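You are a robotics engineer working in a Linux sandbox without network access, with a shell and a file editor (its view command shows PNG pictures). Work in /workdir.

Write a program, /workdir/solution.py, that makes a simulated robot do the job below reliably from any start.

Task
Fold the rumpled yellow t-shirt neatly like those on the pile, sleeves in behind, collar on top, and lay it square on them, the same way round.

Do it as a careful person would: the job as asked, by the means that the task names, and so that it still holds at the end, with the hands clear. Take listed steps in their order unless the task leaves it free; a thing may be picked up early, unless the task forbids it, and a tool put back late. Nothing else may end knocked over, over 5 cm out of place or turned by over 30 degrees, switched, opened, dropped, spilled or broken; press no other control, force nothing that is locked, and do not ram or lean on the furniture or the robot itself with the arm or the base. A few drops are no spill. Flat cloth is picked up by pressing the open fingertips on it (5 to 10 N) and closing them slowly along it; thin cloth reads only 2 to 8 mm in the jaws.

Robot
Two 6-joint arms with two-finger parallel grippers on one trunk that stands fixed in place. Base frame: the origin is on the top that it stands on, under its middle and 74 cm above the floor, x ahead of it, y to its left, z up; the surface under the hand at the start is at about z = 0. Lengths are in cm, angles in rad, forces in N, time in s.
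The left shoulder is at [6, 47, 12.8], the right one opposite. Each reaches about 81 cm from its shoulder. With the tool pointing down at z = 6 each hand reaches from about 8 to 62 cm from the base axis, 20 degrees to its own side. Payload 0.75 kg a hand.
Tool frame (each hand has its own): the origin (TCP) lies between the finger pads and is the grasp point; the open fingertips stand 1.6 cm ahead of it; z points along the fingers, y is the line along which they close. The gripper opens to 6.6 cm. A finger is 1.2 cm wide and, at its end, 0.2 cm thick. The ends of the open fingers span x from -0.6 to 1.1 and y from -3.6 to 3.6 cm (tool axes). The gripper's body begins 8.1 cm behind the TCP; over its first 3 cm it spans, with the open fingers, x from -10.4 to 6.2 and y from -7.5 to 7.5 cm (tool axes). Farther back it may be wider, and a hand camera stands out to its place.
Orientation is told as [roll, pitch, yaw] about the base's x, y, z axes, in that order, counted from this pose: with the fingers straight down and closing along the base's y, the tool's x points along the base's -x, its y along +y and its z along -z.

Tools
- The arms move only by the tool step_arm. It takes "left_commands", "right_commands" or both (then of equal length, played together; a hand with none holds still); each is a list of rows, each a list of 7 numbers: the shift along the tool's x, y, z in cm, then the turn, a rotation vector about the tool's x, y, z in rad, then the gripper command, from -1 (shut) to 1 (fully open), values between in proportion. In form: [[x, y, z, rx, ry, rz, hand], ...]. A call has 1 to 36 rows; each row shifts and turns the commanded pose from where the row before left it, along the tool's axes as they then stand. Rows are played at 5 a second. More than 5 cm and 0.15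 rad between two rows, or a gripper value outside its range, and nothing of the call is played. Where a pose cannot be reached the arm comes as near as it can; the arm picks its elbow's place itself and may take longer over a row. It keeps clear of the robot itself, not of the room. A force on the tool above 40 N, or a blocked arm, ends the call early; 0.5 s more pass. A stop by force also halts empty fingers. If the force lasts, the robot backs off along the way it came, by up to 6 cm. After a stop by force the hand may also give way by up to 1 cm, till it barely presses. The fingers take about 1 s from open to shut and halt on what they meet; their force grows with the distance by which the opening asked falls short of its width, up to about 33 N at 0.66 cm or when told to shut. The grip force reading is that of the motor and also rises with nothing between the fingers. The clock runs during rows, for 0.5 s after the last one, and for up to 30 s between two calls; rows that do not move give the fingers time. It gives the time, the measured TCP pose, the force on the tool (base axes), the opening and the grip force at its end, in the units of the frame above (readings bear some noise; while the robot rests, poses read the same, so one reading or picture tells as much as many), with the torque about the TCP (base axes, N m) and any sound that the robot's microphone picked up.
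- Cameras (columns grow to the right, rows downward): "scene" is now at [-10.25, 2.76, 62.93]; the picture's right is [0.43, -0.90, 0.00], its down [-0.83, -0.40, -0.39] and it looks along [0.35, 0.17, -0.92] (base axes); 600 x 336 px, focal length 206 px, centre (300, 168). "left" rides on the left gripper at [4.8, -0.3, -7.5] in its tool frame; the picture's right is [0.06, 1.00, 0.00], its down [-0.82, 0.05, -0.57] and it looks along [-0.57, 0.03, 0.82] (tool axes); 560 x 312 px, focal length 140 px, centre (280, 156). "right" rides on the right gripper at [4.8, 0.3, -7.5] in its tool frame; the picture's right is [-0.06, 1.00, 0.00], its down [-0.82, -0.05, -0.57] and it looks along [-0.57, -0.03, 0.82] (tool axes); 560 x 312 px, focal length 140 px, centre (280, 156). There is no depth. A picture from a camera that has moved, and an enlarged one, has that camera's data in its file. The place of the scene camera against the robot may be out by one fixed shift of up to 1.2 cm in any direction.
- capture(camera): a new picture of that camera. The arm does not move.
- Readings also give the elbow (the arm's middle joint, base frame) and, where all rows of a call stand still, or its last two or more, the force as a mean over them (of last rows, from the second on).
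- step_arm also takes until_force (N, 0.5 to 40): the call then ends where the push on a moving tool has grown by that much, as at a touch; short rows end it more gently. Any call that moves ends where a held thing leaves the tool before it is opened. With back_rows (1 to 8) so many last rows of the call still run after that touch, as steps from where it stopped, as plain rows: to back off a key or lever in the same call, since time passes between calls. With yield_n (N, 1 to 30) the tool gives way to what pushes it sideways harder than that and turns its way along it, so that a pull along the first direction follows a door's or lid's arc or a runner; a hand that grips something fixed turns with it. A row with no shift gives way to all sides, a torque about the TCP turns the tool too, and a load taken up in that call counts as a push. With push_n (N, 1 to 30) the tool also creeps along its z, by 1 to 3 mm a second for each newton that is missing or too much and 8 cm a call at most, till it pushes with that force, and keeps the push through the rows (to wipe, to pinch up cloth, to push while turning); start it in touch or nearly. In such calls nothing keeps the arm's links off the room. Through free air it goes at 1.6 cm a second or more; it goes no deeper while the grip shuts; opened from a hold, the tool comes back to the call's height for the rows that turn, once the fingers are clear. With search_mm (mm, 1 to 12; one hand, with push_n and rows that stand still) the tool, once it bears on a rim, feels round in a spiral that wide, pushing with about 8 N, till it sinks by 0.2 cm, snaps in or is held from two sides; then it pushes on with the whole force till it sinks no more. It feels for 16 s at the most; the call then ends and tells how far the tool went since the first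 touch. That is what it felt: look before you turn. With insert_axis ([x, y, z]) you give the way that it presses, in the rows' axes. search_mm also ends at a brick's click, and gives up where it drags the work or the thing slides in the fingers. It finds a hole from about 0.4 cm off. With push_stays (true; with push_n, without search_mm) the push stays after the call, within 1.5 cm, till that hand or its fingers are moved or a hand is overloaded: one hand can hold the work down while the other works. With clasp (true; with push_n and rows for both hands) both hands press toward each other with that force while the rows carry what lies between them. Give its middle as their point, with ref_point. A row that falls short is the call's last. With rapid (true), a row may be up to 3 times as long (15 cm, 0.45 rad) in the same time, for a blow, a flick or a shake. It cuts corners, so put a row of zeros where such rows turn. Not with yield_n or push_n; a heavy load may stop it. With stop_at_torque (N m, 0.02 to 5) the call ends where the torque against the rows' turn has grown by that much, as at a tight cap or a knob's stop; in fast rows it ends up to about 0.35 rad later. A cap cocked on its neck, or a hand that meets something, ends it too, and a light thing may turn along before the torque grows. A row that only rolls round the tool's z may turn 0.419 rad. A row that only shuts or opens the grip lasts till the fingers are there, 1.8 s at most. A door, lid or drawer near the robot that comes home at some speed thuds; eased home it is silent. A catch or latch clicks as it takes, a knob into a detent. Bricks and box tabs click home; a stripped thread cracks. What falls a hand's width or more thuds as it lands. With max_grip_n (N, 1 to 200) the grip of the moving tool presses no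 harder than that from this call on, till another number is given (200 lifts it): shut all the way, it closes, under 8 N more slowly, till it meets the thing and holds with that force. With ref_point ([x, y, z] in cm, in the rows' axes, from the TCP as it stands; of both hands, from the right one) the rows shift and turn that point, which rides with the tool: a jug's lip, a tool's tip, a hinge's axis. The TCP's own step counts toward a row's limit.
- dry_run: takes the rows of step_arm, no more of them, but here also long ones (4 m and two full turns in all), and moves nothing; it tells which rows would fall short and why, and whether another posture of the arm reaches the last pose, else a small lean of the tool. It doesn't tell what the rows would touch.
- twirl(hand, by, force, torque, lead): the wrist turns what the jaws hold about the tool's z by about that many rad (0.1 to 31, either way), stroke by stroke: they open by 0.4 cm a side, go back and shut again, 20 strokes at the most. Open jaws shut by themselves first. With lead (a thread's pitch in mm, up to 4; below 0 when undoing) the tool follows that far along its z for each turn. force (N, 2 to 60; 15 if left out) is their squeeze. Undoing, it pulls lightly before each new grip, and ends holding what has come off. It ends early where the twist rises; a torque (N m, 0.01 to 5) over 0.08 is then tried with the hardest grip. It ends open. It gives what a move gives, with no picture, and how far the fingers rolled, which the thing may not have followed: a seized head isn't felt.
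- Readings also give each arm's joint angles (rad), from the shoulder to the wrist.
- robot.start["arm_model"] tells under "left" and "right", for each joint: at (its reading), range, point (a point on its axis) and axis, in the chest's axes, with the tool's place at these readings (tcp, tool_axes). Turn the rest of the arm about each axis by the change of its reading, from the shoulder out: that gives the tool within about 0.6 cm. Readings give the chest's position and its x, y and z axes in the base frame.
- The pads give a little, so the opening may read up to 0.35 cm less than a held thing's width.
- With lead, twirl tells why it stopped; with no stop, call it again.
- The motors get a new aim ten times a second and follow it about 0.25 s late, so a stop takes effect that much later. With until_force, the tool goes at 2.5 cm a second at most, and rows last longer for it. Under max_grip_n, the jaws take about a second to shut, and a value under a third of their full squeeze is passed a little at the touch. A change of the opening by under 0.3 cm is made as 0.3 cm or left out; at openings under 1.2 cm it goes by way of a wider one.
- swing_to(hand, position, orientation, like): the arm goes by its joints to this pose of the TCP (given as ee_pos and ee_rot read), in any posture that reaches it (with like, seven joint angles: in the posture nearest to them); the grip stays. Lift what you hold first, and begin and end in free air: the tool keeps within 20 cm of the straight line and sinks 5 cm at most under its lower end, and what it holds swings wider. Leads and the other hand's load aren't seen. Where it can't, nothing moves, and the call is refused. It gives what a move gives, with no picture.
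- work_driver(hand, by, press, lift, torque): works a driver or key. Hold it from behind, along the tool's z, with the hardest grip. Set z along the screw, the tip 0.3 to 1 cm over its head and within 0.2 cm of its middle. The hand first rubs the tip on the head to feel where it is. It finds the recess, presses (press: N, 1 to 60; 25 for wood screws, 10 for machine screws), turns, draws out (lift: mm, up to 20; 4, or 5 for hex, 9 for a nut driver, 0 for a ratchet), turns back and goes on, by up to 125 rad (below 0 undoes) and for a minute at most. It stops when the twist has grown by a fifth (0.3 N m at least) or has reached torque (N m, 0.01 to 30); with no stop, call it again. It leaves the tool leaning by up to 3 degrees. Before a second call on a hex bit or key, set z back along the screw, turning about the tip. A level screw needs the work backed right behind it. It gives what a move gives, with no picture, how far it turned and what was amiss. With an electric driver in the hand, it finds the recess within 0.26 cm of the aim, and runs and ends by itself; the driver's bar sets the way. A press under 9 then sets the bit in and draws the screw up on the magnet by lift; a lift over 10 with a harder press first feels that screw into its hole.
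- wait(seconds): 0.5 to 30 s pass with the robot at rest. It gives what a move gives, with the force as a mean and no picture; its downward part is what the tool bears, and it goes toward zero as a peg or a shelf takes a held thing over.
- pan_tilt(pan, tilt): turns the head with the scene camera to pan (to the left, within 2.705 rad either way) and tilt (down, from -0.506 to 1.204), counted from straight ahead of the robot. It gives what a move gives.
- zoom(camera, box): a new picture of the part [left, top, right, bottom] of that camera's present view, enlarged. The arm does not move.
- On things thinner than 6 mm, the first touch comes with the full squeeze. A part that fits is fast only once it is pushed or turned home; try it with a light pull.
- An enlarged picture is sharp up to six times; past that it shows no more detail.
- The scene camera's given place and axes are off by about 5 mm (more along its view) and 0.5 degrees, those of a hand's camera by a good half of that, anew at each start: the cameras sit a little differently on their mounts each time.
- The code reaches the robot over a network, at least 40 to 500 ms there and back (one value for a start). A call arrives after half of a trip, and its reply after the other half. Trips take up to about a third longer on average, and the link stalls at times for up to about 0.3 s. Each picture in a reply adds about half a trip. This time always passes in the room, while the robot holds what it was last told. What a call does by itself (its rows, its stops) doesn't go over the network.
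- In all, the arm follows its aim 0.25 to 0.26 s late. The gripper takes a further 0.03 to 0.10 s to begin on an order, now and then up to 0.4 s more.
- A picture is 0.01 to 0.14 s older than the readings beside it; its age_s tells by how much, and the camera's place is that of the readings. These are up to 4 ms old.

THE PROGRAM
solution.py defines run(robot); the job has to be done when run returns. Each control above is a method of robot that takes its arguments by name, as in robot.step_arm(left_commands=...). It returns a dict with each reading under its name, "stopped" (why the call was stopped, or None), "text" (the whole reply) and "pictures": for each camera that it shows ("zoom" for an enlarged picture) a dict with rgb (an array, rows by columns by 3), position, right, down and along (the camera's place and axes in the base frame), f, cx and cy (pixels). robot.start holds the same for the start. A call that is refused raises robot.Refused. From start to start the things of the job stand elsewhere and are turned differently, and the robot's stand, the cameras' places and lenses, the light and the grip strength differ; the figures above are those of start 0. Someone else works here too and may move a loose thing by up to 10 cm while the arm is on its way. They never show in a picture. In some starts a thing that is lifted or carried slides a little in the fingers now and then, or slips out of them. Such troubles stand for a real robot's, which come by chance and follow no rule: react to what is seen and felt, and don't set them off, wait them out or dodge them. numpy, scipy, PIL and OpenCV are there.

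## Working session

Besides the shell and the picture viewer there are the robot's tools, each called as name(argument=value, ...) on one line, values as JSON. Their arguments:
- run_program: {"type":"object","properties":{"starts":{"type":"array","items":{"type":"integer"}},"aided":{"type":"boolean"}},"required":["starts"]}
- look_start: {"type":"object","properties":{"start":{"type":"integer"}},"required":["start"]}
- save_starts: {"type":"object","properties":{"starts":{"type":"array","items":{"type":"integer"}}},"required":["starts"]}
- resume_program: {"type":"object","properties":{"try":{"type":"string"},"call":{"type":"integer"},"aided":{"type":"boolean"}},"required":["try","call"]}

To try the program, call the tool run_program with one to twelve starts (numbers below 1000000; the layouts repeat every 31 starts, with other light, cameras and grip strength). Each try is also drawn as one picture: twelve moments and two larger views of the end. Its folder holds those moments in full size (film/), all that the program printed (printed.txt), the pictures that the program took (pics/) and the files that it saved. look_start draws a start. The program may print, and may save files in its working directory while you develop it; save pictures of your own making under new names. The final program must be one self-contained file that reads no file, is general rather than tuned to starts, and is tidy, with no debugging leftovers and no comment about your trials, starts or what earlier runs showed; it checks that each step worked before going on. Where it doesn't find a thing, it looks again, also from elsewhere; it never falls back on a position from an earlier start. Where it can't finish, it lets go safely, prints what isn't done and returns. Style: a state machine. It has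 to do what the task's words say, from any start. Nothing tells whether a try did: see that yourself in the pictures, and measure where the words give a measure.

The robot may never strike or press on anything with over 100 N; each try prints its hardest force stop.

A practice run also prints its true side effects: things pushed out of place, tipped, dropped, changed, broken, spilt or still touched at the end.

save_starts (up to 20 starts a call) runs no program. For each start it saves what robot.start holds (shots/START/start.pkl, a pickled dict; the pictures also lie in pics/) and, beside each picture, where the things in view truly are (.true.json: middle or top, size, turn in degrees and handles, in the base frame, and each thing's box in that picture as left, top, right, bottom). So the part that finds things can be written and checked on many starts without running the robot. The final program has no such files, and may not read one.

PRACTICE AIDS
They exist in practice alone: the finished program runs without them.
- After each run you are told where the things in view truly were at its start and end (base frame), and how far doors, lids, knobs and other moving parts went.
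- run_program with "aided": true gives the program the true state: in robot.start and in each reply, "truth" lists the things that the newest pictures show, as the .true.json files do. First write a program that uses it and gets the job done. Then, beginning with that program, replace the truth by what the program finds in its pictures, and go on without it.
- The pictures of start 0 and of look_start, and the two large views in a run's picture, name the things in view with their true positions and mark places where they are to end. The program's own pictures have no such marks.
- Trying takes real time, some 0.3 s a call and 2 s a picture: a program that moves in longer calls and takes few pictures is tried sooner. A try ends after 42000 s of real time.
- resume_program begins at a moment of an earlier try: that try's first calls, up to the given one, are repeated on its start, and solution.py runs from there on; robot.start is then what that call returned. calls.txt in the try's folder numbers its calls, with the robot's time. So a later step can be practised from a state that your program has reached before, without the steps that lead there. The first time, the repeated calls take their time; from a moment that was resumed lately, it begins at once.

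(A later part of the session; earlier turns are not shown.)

View /workdir/view/a.png

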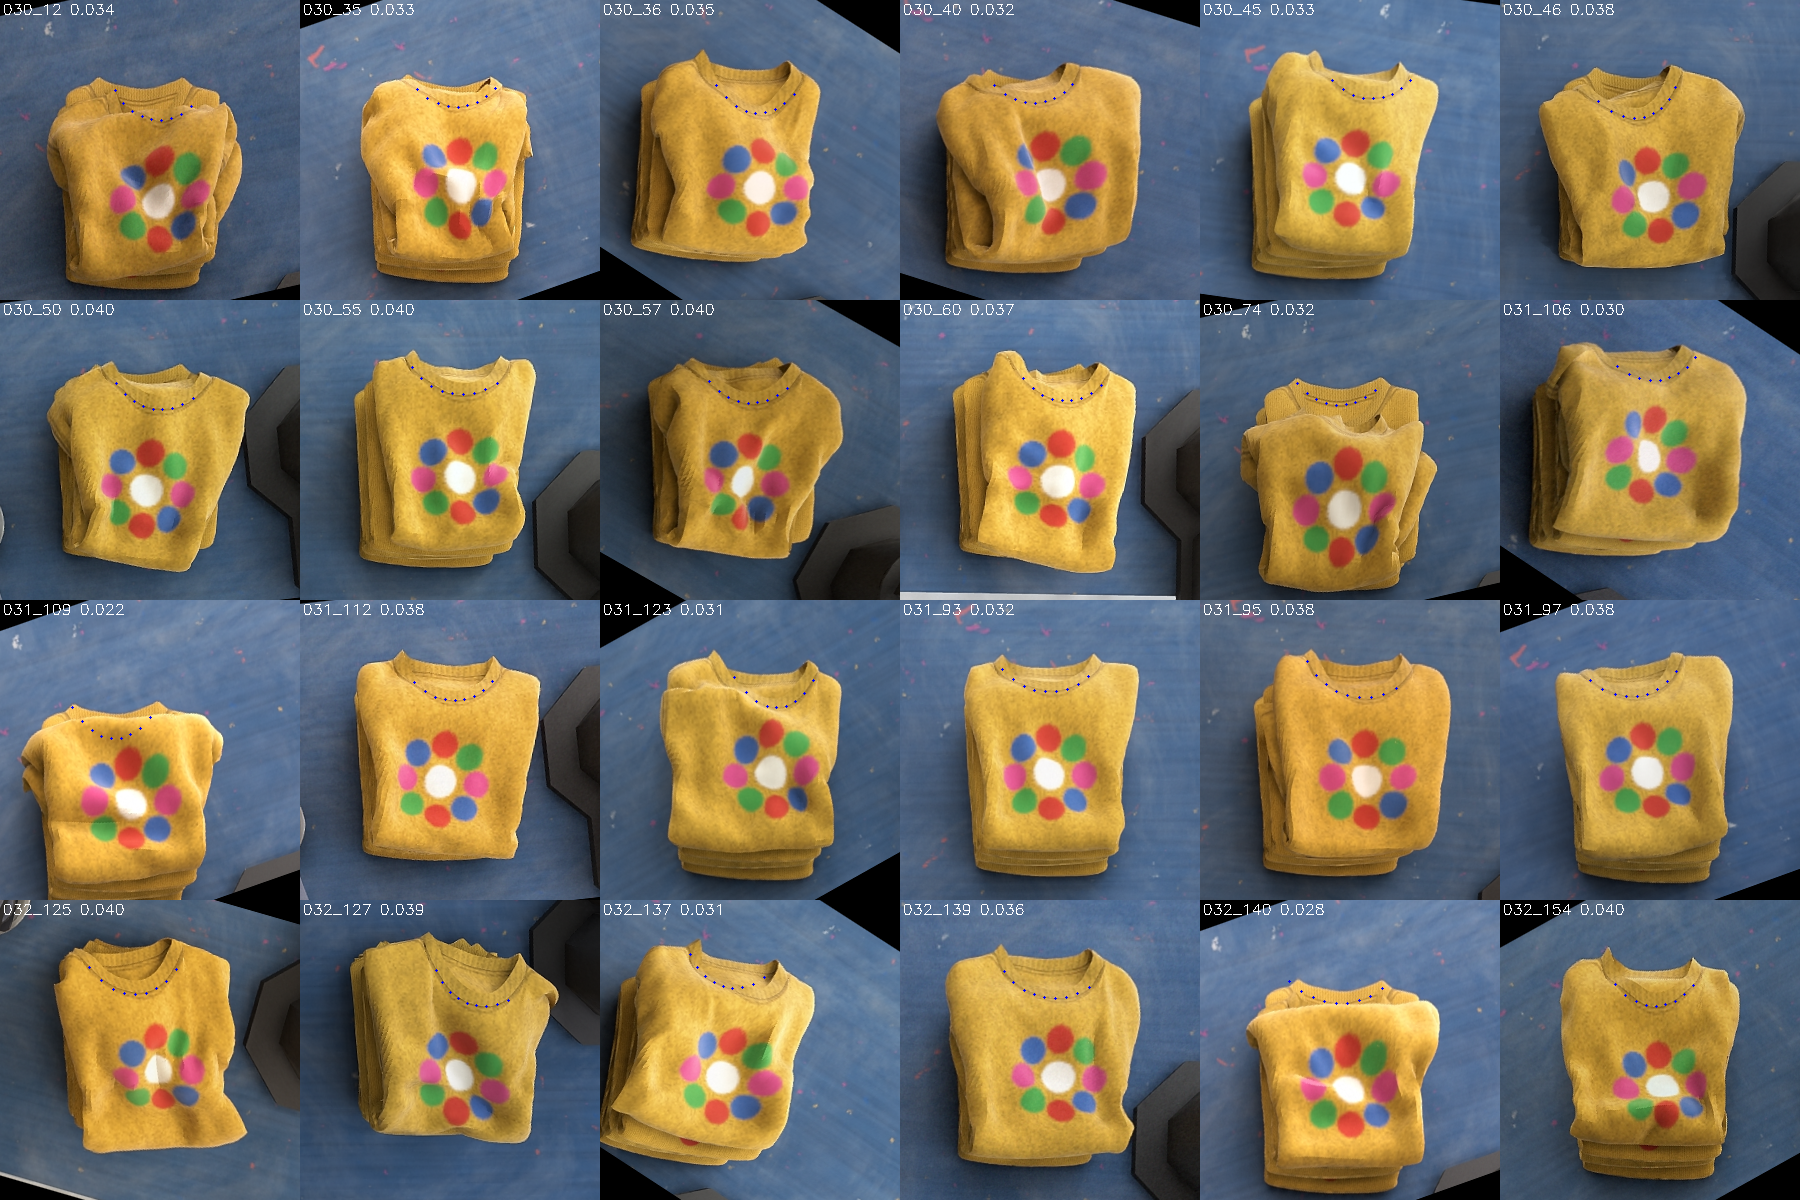

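```bash
cd /workdir; wc -l src/*; cat src/i_job.py
```

```text
   190 src/a_geometry.py
   154 src/b_motion.py
   126 src/c_vision.py
   149 src/d_pattern.py
   302 src/e_room.py
   214 src/f_plan.py
   208 src/g_hands.py
   234 src/h_survey.py
   545 src/i_job.py
  2122 total


# ---------------------------------------------------------------- the job

class State(enum.Enum):
    CALIBRATE = "calibrate"
    ASSESS = "assess"
    SHAKE_OUT = "shake_out"
    LAY_BY_SHOULDERS = "lay_by_shoulders"
    LAY_BY_HEM = "lay_by_hem"
    FOLD_SIDES = "fold_sides"
    FOLD_IN_HALF = "fold_in_half"
    SHIFT_PACKET = "shift_packet"
    LAY_ON_PILE = "lay_on_pile"
    CHECK_PILE = "check_pile"
    TAKE_OFF_PILE = "take_off_pile"
    RECOVER = "recover"
    DONE = "done"
    GIVE_UP = "give_up"


class Job:
    """The state machine: each state is a method that returns the next one."""

    TIME_LIMIT, LAST_RESTART, WORST_PLAN = 900.0, 560.0, 80.0
    MOST_SETBACKS, MOST_LAYS, MOST_REFOLDS, MOST_SHIFTS, MOST_MISSES = 12, 4, 2, 2, 4
    HEAD_POSES = ((Eyes.PAN, Eyes.TILT), (0.6, 1.15), (-0.6, 1.15), (0.0, 0.85))
    THICKNESS = {State.FOLD_SIDES: 0.8, State.FOLD_IN_HALF: 1.4}
    FOLDED = (State.FOLD_SIDES, State.FOLD_IN_HALF)
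    FINISHING = (State.FOLD_IN_HALF, State.SHIFT_PACKET, State.LAY_ON_PILE)
    INSTEAD = {State.FOLD_SIDES: State.LAY_BY_SHOULDERS, State.FOLD_IN_HALF: State.FOLD_SIDES,
               State.SHIFT_PACKET: State.LAY_ON_PILE, State.SHAKE_OUT: State.RECOVER}
    SHORTEST_DIAGONAL = 39.5
    FOLD_OPENING, STRETCH = 4.4, 1.1
    RELEASE, SWEEP = 1.5, 3.0
    HALF_OPENING, HALF_INSET, HALF_SURPLUS = 5.0, 2.0, 0.9
    SCOOP_DEPTHS, SPREAD, DROOP, OVERRUN = (4.3, 5.2, 5.8), 0.8, 0.65, 0.6
    LANDINGS = ((0.0, 1.0, 0.0), (4.0, 0.8, 0.0), (10.0, 0.8, 1.0), (20.0, 0.65, 1.3))
    TOP_HEIGHT, TOP_PRINT = Pile.HEIGHT + 2.6, np.array([0.0, -3.0])

    def __init__(self, robot):
        self.robot = robot
        self.arms = Arms(robot)
        self.hands = Hands(self.arms)
        self.eyes = Eyes(robot)
        self.survey = self.sight = None
        self.collar = self.hem = self.trunk = self.laid_in = None
        self.face_up, self.sides_to_fold = False, {}
        self.last_move = None
        self.shakes = self.lays = self.refolds = self.packets = self.shifts = self.misses = self.setbacks = 0

    def run(self, state=State.CALIBRATE):
        while state not in (State.DONE, State.GIVE_UP):
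            try:
                state = getattr(self, state.value)()
            except (Setback, self.robot.Refused) as setback:
                print(f"{state.value}: {setback}")
                state = self._after(setback, state)
        getattr(self, state.value)()

    def _after(self, setback, state):
        """A shirt that lies out of the hands' reach is laid elsewhere; after other setbacks they are freed first."""
        self.setbacks += 1
        if self.setbacks > self.MOST_SETBACKS:
            return State.GIVE_UP
        if not isinstance(setback, OutOfReach) or any(map(self.arms.holds_cloth, SIDES)) or state is State.TAKE_OFF_PILE:
            return State.RECOVER
        if state is State.FOLD_SIDES and self.last_move in self.FOLDED:
            return State.SHAKE_OUT
        return self.INSTEAD.get(state, State.SHAKE_OUT)

    # ---- looking

    def calibrate(self):
        """Finds how the scene camera sits by looking at the shut fingertips."""
        eyes, sightings = self.eyes, []
        eyes.turn_head()
        self.hands.go(Hands.REST, dict.fromkeys(SIDES, 0.0))
        backdrop = eyes.capture()
        for x, y, tilt in ((18, 28, 0.6), (45, 25, 0.1)):
            self.hands.go({side: outward(side, (x, y * SIGN[side], 11), tilt) for side in SIDES})
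            for side in SIDES:
                tip, axes = self.arms.pose(side)
                picture = eyes.enlarge(tip, 7)
                pixel = fingertip_pixel(View(picture), backdrop, tip, axes)
                if pixel is not None:
                    sightings.append((picture, tip, pixel))
        if len(sightings) > 1:
            eyes.correction = camera_correction(sightings)[0]
        eyes.calibrated = True
        return State.ASSESS

    def look(self, height):
        """Finds the pile, the table and the shirt, turning the head elsewhere for what does not show."""
        eyes = self.eyes
        self.hands.park()
        self.sight = None
        for index, head in enumerate(self.HEAD_POSES):
            if index:
                eyes.turn_head(*head)
            eyes.capture()
            eyes.find_pile()
            if eyes.pile is not None:
                if self.survey is None or eyes.pile.shift_from(self.survey.pile) > 2:
                    eyes.table = Table(eyes.overview)
                    self.survey = Survey(eyes)
                self.sight = eyes.find_shirt(height)
            if self.sight is not None:
                break
        if index:
            eyes.turn_head()
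            eyes.capture()
        if eyes.pile is None:
            raise Setback("the pile is nowhere to be seen")

    def assess(self):
        """Looks at how the shirt lies and chooses the next move."""
        self.look(self.THICKNESS.get(self.last_move, CLOTH_HEIGHT))
        if self.sight is None:
            raise Setback("the shirt is nowhere to be seen")
        state = self._judge_packet() if self.last_move is State.FOLD_IN_HALF else None
        if state is None and self.last_move in self.FOLDED:
            state = self._judge_strip()
        state = state or self._judge_spread()
        return State.GIVE_UP if self.arms.reading["time"] > self.TIME_LIMIT and state not in self.FINISHING else state

    def _late(self):
        """Whether there is no time left to begin afresh."""
        return self.arms.reading["time"] > self.LAST_RESTART

    def _judge_spread(self):
        """The next move for a shirt that is not folded: folding, if one of its sides lies straight, else spreading."""
        sight, former, hems = self.sight, self.collar, likely_hems(self.sight.silhouette)
        self.collar = sight.collar_above_print(10) or sight.front_collar() or sight.neck_opposite(hems)
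        self.face_up = self.collar is not None
        if self.face_up and sight.print_middle is not None:
            self.sides_to_fold = self._straight_sides()
            if self.sides_to_fold:
                return State.FOLD_SIDES
        elif not self.face_up and sight.silhouette.area > 750:
            self.collar = self._find_collar(former)
            self.face_up = self.collar is not None and sight.area_of(sight.print, self.collar, (0, -14), (8, 9)) > 2
        self.hem = self._find_hem(hems)
        if self.lays >= self.MOST_LAYS or self.last_move in self.FOLDED or (self.collar is None and self.hem is None):
            return State.SHAKE_OUT
        hem_next = self.last_move is State.LAY_BY_SHOULDERS and self.hem is not None and self.survey.suits_hem()
        return State.LAY_BY_HEM if self.collar is None or hem_next else State.LAY_BY_SHOULDERS

    def _straight_sides(self):
        """The sides along which the shirt lies smooth and at its full length, each with its fault and its trunk."""
        sight, found = self.sight, {}
        for way in (1, -1):
            trunk = sight.trunk(self.collar, way)
            side, hem = trunk.sides[way], trunk.hem
            fault = max((LENGTH - trunk.length) / 2.4, side.roughness / 0.8, abs(side.slope) / 0.2, hem.roughness / 0.8,
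                        abs(hem.slope) / 0.2, abs(trunk.frame.local(sight.print_middle)[0]) / 2.0, sight.wrinkles(trunk) / 25,
                        (sight.silhouette.distance(trunk.frame.world((way * 10.5, -4))) + 2.5) / 2.0)
            if side.seen and hem.seen and fault < 1 + 0.3 * max(self.lays - 1, 0):
                found[way] = fault, trunk
        return found

    def _find_collar(self, former):
        """The collar by its outline alone; a poorer likeness will do where the last move should have left it."""
        expected = [] if former is None else [former.origin]
        if self.last_move is State.SHAKE_OUT:
            expected += [self.laid_in.world(on_diagonal((0, 0), way)) for way in (1, -1)]
        for error, collar in self.sight.collars():
            if error < (0.42 if any(np.linalg.norm(collar.origin - spot) < 8 for spot in expected) else 0.26):
                return collar
        return None

    def _find_hem(self, hems):
        """The frame and width of the likeliest hem, or None; a poorer one will do where the last move should have left it."""
        expected = {State.LAY_BY_SHOULDERS: -LENGTH, State.LAY_BY_HEM: -LENGTH, State.SHAKE_OUT: -31}.get(self.last_move)
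        if expected is not None:
            spot = self.laid_in.world((0, expected))
            hems = [(doubt - 5 * (np.linalg.norm(frame.origin - spot) < 9), frame, width) for doubt, frame, width in hems]
        doubt, *hem = min(hems, key=cost_of, default=[math.inf])
        return hem if doubt < 3.5 else None

    def _folded_trunk(self):
        """Finds the trunk of a shirt that lies about as it was folded; tells whether it did."""
        neck = self.sight.neck(self.laid_in.angle)
        if neck is not None:
            self.trunk = self.sight.trunk(neck)
            self.collar, self.face_up = self.trunk.frame, True
        return neck is not None

    def _off_centre(self):
        """How far the collar and the print lie from midway between the creases."""
        trunk = self.trunk
        return abs(trunk.reach(1, -5) - trunk.reach(-1, -5) - trunk.frame.local(self.sight.print_middle)[0]) / 2

    def _judge_strip(self):
        """The next move for a shirt whose sides have been folded, or None if it has to be spread out again."""
        if not self._folded_trunk() or self.trunk.length < 39 or self.trunk.hem.roughness > 1.5:
            return None
        trunk = self.trunk
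        faults = {way: max(abs(trunk.reach(way, -5) - CREASE) / 2.1, abs(trunk.reach(way, -40) - HEM_CREASE) / 3.0,
                           trunk.sides[way].bulge / 1.7) for way in (1, -1)}
        self.sides_to_fold = {way: (fault, trunk) for way, fault in faults.items() if fault < 1}
        worst = max(*faults.values(), abs(trunk.width(-5) - 2 * Pile.HALF_SIZE[0]) / 2.0, (trunk.width(-40) - 2 * CREASE) / 1.5,
                    self._off_centre() / 1.5, self.sight.wrinkles(trunk) / 45)
        if worst < 1 + 0.1 * self.refolds + 0.5 * self._late():
            return State.FOLD_IN_HALF
        return State.FOLD_SIDES if self.sides_to_fold and self.refolds < self.MOST_REFOLDS else None

    def _judge_packet(self):
        """The next move if the shirt lies folded in half and fit for the pile, else None."""
        if not self._folded_trunk():
            return None
        trunk = self.trunk
        faults = [abs(trunk.top + trunk.length - 2 * Pile.HALF_SIZE[1]) / 2.6, abs(trunk.hem.slope) / 0.15]
        faults += [abs(trunk.width(-4) - 2 * Pile.HALF_SIZE[0]) / 2.4, abs(trunk.width(-18) - 2 * Pile.HALF_SIZE[0]) / 3.0]
        faults += [side.bulge / 1.4 for side in trunk.sides.values()]
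        faults += [self._off_centre() / 1.8, self.sight.fit_print(trunk.frame.angle)[1] / 0.27]
        begun = self.shifts or self.misses
        if max(faults) > 1 + 0.1 * (self.packets - 1) + 0.2 * bool(begun) + self._late() or self.misses >= self.MOST_MISSES:
            return None
        stay, = self.survey.packet(trunk.frame, self._inside_creases(GRIP_FROM_FOLD - trunk.length, 0), np.zeros((1, 2)))
        cramped = min(map(cost_of, self._shifts().values())) < stay
        return State.SHIFT_PACKET if cramped and self.shifts < self.MOST_SHIFTS else State.LAY_ON_PILE

    # ---- spreading the shirt out

    def _cheapest(self, options, kind=Plan):
        """The plan, and what goes with it, of the least awkward option: a cost, the arguments of a plan and more."""
        total, best = math.inf, None
        for cost, arguments, *more in sorted(options, key=cost_of):
            if cost < total:
                plan = kind(self.eyes.pile, *arguments)
                if cost + plan.cost < total and plan.cost < self.WORST_PLAN:
                    total, best = cost + plan.cost, (plan, *more)
        if best is None:
            raise OutOfReach("the hands cannot work there")
        return best

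    def shake_out(self):
        """Spreads the shirt out anew, beginning with a corner that stands out."""
        silhouette = self.sight.silhouette
        radii = np.linalg.norm(silhouette.outline - silhouette.centre, axis=1)
        tips = sorted(tips_of(silhouette), key=lambda tip: -np.roll(radii, 20 - tip[0])[:41].mean())
        if not tips:
            raise Setback("no corner of the shirt shows")
        index, inwards, _ = tips[max(self.shakes - 1, 0) % min(3, len(tips))]
        return self._shake_from(Pinch(silhouette.outline[index] + 2.3 * inwards, heading(inwards) + QUARTER, 0.4, 0.7))

    def take_off_pile(self):
        """Spreads a shirt that lies badly on the pile out anew."""
        frame, middle = self.eyes.pile.frame, self.sight.print_middle
        spot = frame.local(frame.origin if middle is None else middle)
        return self._shake_from(Pinch(frame.world(np.clip(spot, -5, 5)), frame.angle, Pile.HEIGHT + 1.2, 0.2))

    def _shake_from(self, corner):
        """Hangs the shirt from this corner, takes its lowest corner too and lays it out between the two.

        Corners that lie less than a diagonal apart are the two cuffs; it is then hung from the second one first.
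        """
        self.shakes, self.lays, self.refolds, self.collar = self.shakes + 1, 0, 0, None
        for cuff in (-1, 1):
            first, trail = self._draw_trail(corner, cuff)
            corner = self._far_end(trail)
            span = min(np.linalg.norm(self.arms.place(first) - corner.point) + 4, 51)
            if span > self.SHORTEST_DIAGONAL or cuff == 1:
                break
            self.hands.let_go([first])
            self.hands.park()
        second, options = OTHER[first], []
        for way in (1, -1):
            spots = across((way * span / 2, 0), first)
            cost, frame = self.survey.diagonal(first, way, cuff)
            legs = hang_and_lay({first: self.arms.aim[first][0], second: corner.point},
                                {side: frame.world(spot) for side, spot in spots.items()}, frame.v, DIAGONAL_SLOPE)
            options.append((cost, ({first: self.arms.aim[first], second: corner}, legs, 0.3), frame))
        plan, self.laid_in = self._cheapest(options)
        self.hands.pinch({second: plan.starts[second]}, 3.2)
        self.hands.carry(plan.legs[0], 4.0, rest=3)
        self.hands.carry(plan.legs[1], 3.5)
        self.hands.let_go(SIDES)
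        return State.ASSESS

    def _far_end(self, trail):
        """The pinch at the far end of the trailing shirt."""
        self.eyes.capture()
        sight = self.eyes.find_shirt()
        if sight is None:
            raise Setback("the trailing shirt does not show")
        cloth = sight.silhouette.grid.points()[sight.silhouette.mask]
< truncated lines 300-310 >
...rray([pinch.point + 14 * UP, at_height((3 * pinch.point + lay[0]) / 4, 38 + pinch.point[2]), lay[0]])
            plan = {side: pinch}, [{side: lift}, {side: lay[1:]}], 0.1
            options.append((cost + 4 * (SIGN[side] * self.eyes.pile.frame.origin[1] > 0), plan, side, frame))
        plan, side, frame = self._cheapest(options)
        self.hands.pinch(plan.starts, 4.0)
        self.last_move, self.laid_in = State.SHAKE_OUT, frame
        self.hands.carry(plan.legs[0], 4.5, rest=3)
        self.hands.carry(plan.legs[1], 4.0)
        return side, frame

    def lay_by_shoulders(self):
        """Hangs the shirt from its shoulders and lays it down face up; one that is tucked in is pinched near the neck."""
        collar, silhouette, pinches = self.collar, self.sight.silhouette, []
        for way in (1, -1):
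            seam, inwards = np.array([way * 12.5, -2.8]), unit([-way * 0.45, -1])
            outside = silhouette.distance(collar.world(seam))
            edge = seam if outside < -2 else collar.local(silhouette.nearest_edge(collar.world(seam)))
            spot = NECK_SPOT * (way, 1) if outside > 3.3 else edge + 1.8 * inwards
            pinches.append(Pinch(collar.world(spot), collar.angle - QUARTER + heading(inwards), strictness=2))
        half_span = min(np.linalg.norm(pinches[0].point - pinches[1].point) / 2 + 0.9, SHOULDER_SPOT[0])
        return self._lay_sheet(State.LAY_BY_SHOULDERS, pinches, self.face_up, half_span)

    def lay_by_hem(self):
        """Hangs the shirt from the corners of its hem and lays it down face up."""
        frame, width = self.hem
        face_up = self.sight.area_of(self.sight.print, frame, (0, LENGTH - PRINT_DEPTH), (9, 9)) > 10
        pinches = [Pinch(frame.world((way * (width / 2 - 2.3), 1.7)), frame.angle, strictness=3) for way in (1, -1)]
        return self._lay_sheet(State.LAY_BY_HEM, pinches, face_up, min(width / 2 - 0.8, CORNER_SPOT[0]))

    def _lay_sheet(self, move, pinches, face_up, half_span):
        """Lifts the shirt by two pinches, the first on its right as it lies, and draws it out over the table."""
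        spot, way = (SHOULDER_SPOT, 1) if move is State.LAY_BY_SHOULDERS else (CORNER_SPOT, -1)
        options = []
        for hand in SIDES:
            starts = dict(zip((hand, OTHER[hand]), pinches if face_up else pinches[::-1]))
            points = {side: pinch.point for side, pinch in starts.items()}
            cost, frame = self.survey.sheet(spot, hand)
            cost += pair_cost({side: point[:2] for side, point in points.items()})
            ends = {side: frame.world(end) for side, end in across((half_span, spot[1]), hand).items()}
            options.append((cost, (starts, hang_and_lay(points, ends, way * frame.v, SHEET_SLOPE), 0.7), frame))
        plan, frame = self._cheapest(options)
        self.hands.pinch(plan.starts, *((3.2,) if move is State.LAY_BY_SHOULDERS else (4.0, SIDES)))
        self.last_move, self.laid_in, self.lays, self.refolds = move, frame, self.lays + 1, 0
        self.hands.carry(plan.legs[0], 4.0, rest=3)
        self.hands.carry(plan.legs[1], 3.5)
        if face_up:
            self.hands.set_down(dict.fromkeys(SIDES, 0.3))
            self.hands.spread_and_let_go(SIDES, 3.5)
        else:
            self.hands.let_go(SIDES, 3.2)
        return State.ASSESS

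    # ---- folding

    def fold_sides(self):
        """Hangs the shirt from the crease of one side and lays it down to and fro, so that both sides come to lie under it."""
        options = []
        for (way, top_hand), (cost, frame) in self.survey.strips.items():
            if way not in self.sides_to_fold:
                continue
            fault, trunk = self.sides_to_fold[way]
            hands, offsets = (top_hand, OTHER[top_hand]), np.array(FAN_PINCHES)
            if trunk.open_side:
                offsets[1] -= np.clip(HALF_WIDTH - trunk.reach(way, -40), 0, 2)
            else:
                offsets = np.minimum(offsets, trunk.reach(way, np.array([-5, -40])) - 1.2)
            spots = trunk.crease_ends(way, *offsets)
            top, hem = map(fan_way, offsets, FAN_CREASES)
            span = max(np.linalg.norm(spots[0] - spots[1]), 35.5) + self.STRETCH
            levels = np.sqrt(span ** 2 - ((top - hem) ** 2).sum(-1)) * [[0], [-1]] + TOP_PINCH + self.STRETCH / 2
            lay = {side: at_height(frame.world(np.stack([way * profile[:, 0], level], -1)), profile[:, 1])
                   for side, profile, level in zip(hands, (top, hem), levels)}
            pinches = {side: Pinch(trunk.frame.world(spot), trunk.frame.angle + QUARTER, strictness=8) for side, spot in zip(hands, spots)}
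            points = {side: pinch.point for side, pinch in pinches.items()}
            legs = [hang_points(points, {side: lay[side][0] for side in SIDES})]
            legs += [{side: lay[side][part] for side in SIDES} for part in (slice(1, len(FAN_SLOPE)), slice(len(FAN_SLOPE), None))]
            cost += 6 * fault ** 2 + pair_cost({side: point[:2] for side, point in points.items()})
            options.append((cost, (pinches, legs, 3.0), way, frame, hands[1]))
        plan, way, frame, hem_hand = self._cheapest(options)
        self.hands.pinch(plan.starts, self.FOLD_OPENING, [hem_hand])
        self.refolds += self.last_move in self.FOLDED
        self.last_move, self.laid_in = State.FOLD_SIDES, frame
        self.hands.carry(plan.legs[0], 3.5, rest=3)
        self.hands.lay(plan.legs[1], 3.0)
        self.hands.lay(plan.legs[2], 2.5)
        self.hands.let_go(SIDES, self.RELEASE, self.SWEEP * way * frame.u)
        return State.ASSESS

    def _inside_creases(self, level, inset):
        """Spots so far inside the two creases at this level, shared out between the hands as the pile needs it."""
        return {side: self.trunk.edge_at(way, level) - (way * inset, 0) for side, way in self.survey.edge_of.items()}

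    def _abreast(self, frame, half_span, profile):
        """The ways on which the hands, to either side of a frame's middle line, follow a profile to its origin."""
        return {side: lay_points(frame.world((way * half_span, 0)), frame.v, profile) for side, way in self.survey.edge_of.items()}

    def fold_in_half(self):
        """Lifts the strip's middle and draws it over the hem, so that the hem's half rolls under the collar's."""
        frame, spots = self.trunk.frame, self._inside_creases(-self.trunk.length / 2 - self.HALF_SURPLUS, self.HALF_INSET)
        ends = {side: frame.world(spot + (0.3 * np.sign(spot[0]), -HALF_FOLD_TRAVEL)) for side, spot in spots.items()}
        legs = [{side: lay_points(ends[side], -frame.v, profile) for side in SIDES} for profile in (HALF_FOLD_RISE, HALF_FOLD_SLOPE)]
        pinches = {side: Pinch(frame.world(spot), frame.angle, 0.5, 12) for side, spot in spots.items()}
        plan, = self._cheapest([(0, (pinches, legs, 4.0))])
        self.hands.pinch(plan.starts, self.HALF_OPENING, SIDES)
        self.last_move, self.laid_in = State.FOLD_IN_HALF, frame
        self.packets, self.shifts, self.misses = self.packets + 1, 0, 0
        self.hands.carry(plan.legs[0], 2.5)
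        self.hands.lay(plan.legs[1], 2.8, exact=2)
        self.hands.let_go(SIDES, self.RELEASE + 0.7, -self.SWEEP * frame.v)
        return State.ASSESS

    def _shifts(self):
        """For each hand, the best shift by which it could draw the folded shirt towards its own side: (cost, shift)."""
        trunk, best = self.trunk, {}
        creases, middles = (self._inside_creases(level, 0) for level in (GRIP_FROM_FOLD - trunk.length, -trunk.length / 2))
        for side, way in self.survey.edge_of.items():
            shifts = np.array([(way * pull, slant * pull) for pull in range(3, 15) for slant in np.linspace(-0.8, 0.8, 9)])
            costs = 1.5 + 0.1 * np.linalg.norm(shifts, axis=1) + self.survey.packet(trunk.frame, creases, shifts)
            costs += np.max([self.survey.shifted(trunk.frame, share * shifts).room_to_scoop(middles[side]) for share in (0, 0.5, 1)], 0)
            best[side] = costs.min(), shifts[costs.argmin()]
        return best

    def _edge_grips(self, level):
        """Where the hands are to pin the folded shirt as they scoop up its creases at this level; after a miss they bite deeper."""
        frame, depth = self.trunk.frame, self.SCOOP_DEPTHS[min(self.misses, len(self.SCOOP_DEPTHS) - 1)]
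        return {side: Pinch(frame.world(spot), heading(-self.survey.edge_of[side] * frame.u), 0.8)
                for side, spot in self._inside_creases(level, depth).items()}

    def shift_packet(self):
        """Draws the folded shirt by one crease to where both hands have room beside it."""
        frame, grips, options = self.trunk.frame, self._edge_grips(-self.trunk.length / 2), []
        for side, (cost, shift) in self._shifts().items():
            start = grips[side].point
            end = start + at_height(frame.world(shift) - frame.origin, 0.0)
            drag = np.array([start + 1.5 * UP, end + 1.5 * UP, end + 0.5 * UP])
            options.append((cost, ({side: grips[side]}, [{side: drag}], self.survey.edge_of), side))
        plan, side = self._cheapest(options, EdgePlan)
        self.shifts += 1
        if self.hands.scoop(side, *plan.starts[side]):
            start, axes = plan.starts[side]
            self.hands.carry({side: [(self.arms.aim[side][0] + point - start, axes) for point, _ in plan.legs[0][side]]}, 2.0)
        else:
            self.misses += 1
        self.hands.slide_out([side])
        return State.ASSESS

    def _landings(self, starts, half_span, level):
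        """Ways from these points onto the pile: (cost, legs, droop). A short run, or an aim off its middle, spares reach."""
        pile = self.eyes.pile.frame
        far = max(SIDES, key=lambda side: np.linalg.norm(SHOULDER[side][:2] - pile.origin))
        for cost, run, miss in self.LANDINGS:
            aim = pile.moved((0, level) + miss * unit(pile.local(SHOULDER[far])))
            lay = self._abreast(aim, half_span, PACKET_SLOPE * (run, 1) + (0, Pile.HEIGHT))
            legs = [lift_points(starts, {side: way[0] for side, way in lay.items()}, 4), {side: way[1:] for side, way in lay.items()}]
            yield cost, legs, self.DROOP * run ** 2

    def lay_on_pile(self):
        """Lifts the folded shirt by its creases near the fold and lays it on the pile, collar first."""
        trunk, edge_of = self.trunk, self.survey.edge_of
        grip_level = GRIP_FROM_FOLD - trunk.length
        level = (trunk.length - trunk.top) / 2 + grip_level + self.OVERRUN
        grips = self._edge_grips(grip_level)
        spots = {side: trunk.frame.local(grip.point) for side, grip in grips.items()}
        half_span = abs(spots["left"][0] - spots["right"][0]) / 2 + self.SPREAD
        heights = np.linspace(4, PACKET_SLOPE[0, 1] + Pile.HEIGHT - 2, 3)
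        rise = self._abreast(trunk.frame.moved(sum(spots.values()) / 2), half_span, np.stack([-0.012 * heights ** 2, heights], -1))
        landings = self._landings({side: way[-1] for side, way in rise.items()}, half_span, level)
        plan, = self._cheapest([(cost, (grips, [rise, *legs], edge_of, droop)) for cost, legs, droop in landings], EdgePlan)
        for count, side in enumerate(SIDES, 1):
            if not self.hands.scoop(side, *plan.starts[side]):
                self.misses += 1
                self.hands.slide_out(SIDES[:count])
                return State.ASSESS
        self.last_move = State.LAY_ON_PILE
        self.hands.carry(plan.legs[0], 3.0, rest=2)
        planned_for = self.eyes.pile
        self.eyes.capture()
        self.eyes.find_pile(0.35)
        if self.eyes.pile.shift_from(planned_for) > 2.0:
            landings = self._landings({side: self.arms.aim[side][0] for side in SIDES}, half_span, level)
            plan, = self._cheapest([(cost, (self.arms.aim, legs, edge_of, droop, plan.seats)) for cost, legs, droop in landings], EdgePlan)
        else:
            self.eyes.pile = planned_for
        self.hands.carry(plan.legs[-2], 2.6, rest=3)
        self.hands.lay(plan.legs[-1], 2.6, exact=len(PACKET_SLOPE) - 1)
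        self.hands.settle({side: poses[-1][0] for side, poses in plan.legs[-1].items()})
        self.hands.slide_out(SIDES)
        return State.CHECK_PILE

    def check_pile(self):
        """Looks whether the shirt lies smooth and square on the pile; if not, it is begun afresh while there is time."""
        self.hands.park()
        self.eyes.capture()
        beside = self.eyes.find_shirt()
        if beside is not None and beside.silhouette.area > 200:
            return State.ASSESS
        self.sight = self.eyes.look_at_pile(self.TOP_HEIGHT)
        if self.sight is None:
            raise Setback("the pile does not show")
        if self.sight.print_middle is not None and max(self._faults_on_pile()) < 1:
            return State.DONE
        return State.GIVE_UP if self._late() else State.TAKE_OFF_PILE

    def _faults_on_pile(self):
        """How far the top shirt is warped, shifted, turned and beyond the pile's edges; 1 is as much as will do."""
        pile, silhouette = self.eyes.pile, self.sight.silhouette
        mark, warp = self.sight.fit_print(pile.frame.angle)
        room = self.eyes.shadow(pile.corners(0.25, self.TOP_HEIGHT - 0.5), silhouette.grid, self.TOP_HEIGHT)
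        return [warp / 0.36, *np.abs(pile.frame.local(mark.origin) - self.TOP_PRINT) / (2.0, 2.2),
                abs(mark.angle - pile.frame.angle) / 0.25, room.distance(silhouette.outline).max() / 2.3]

    # ---- ending

    def _free_hands(self):
        """Sets down what hangs from the hands, opens them and takes them to their rest."""
        arms = self.arms
        arms.resync()
        holding = [side for side in SIDES if arms.holds_cloth(side) and arms.place(side)[2] > 17]
        spot = self.survey.floor.middle if self.survey is not None else None
        keeper = min(holding, key=lambda side: reach_cost(side, spot), default=None)
        for side in sorted(SIDES, key=lambda side: side == keeper):
            if side == keeper:
                with contextlib.suppress(Setback):
                    self.hands.go({side: outward(side, at_height(spot, max(arms.place(side)[2], 30)), 0.5)})
                    arms.move({side: [(at_height(spot, 9), None)]})
                arms.resync()
            self.hands.withdraw(side)

    def recover(self):
        self._free_hands()
        if not self.eyes.calibrated:
            return State.CALIBRATE
        return State.CHECK_PILE if self.last_move is State.LAY_ON_PILE else State.ASSESS

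    def done(self):
        print("The shirt lies folded on the pile.")

    def give_up(self):
        try:
            self._free_hands()
        except (Setback, self.robot.Refused) as setback:
            print(f"The hands could not be cleared: {setback}")
        print("Not done: the shirt does not lie neatly folded on the pile.")


def run(robot):
    Job(robot).run()
```

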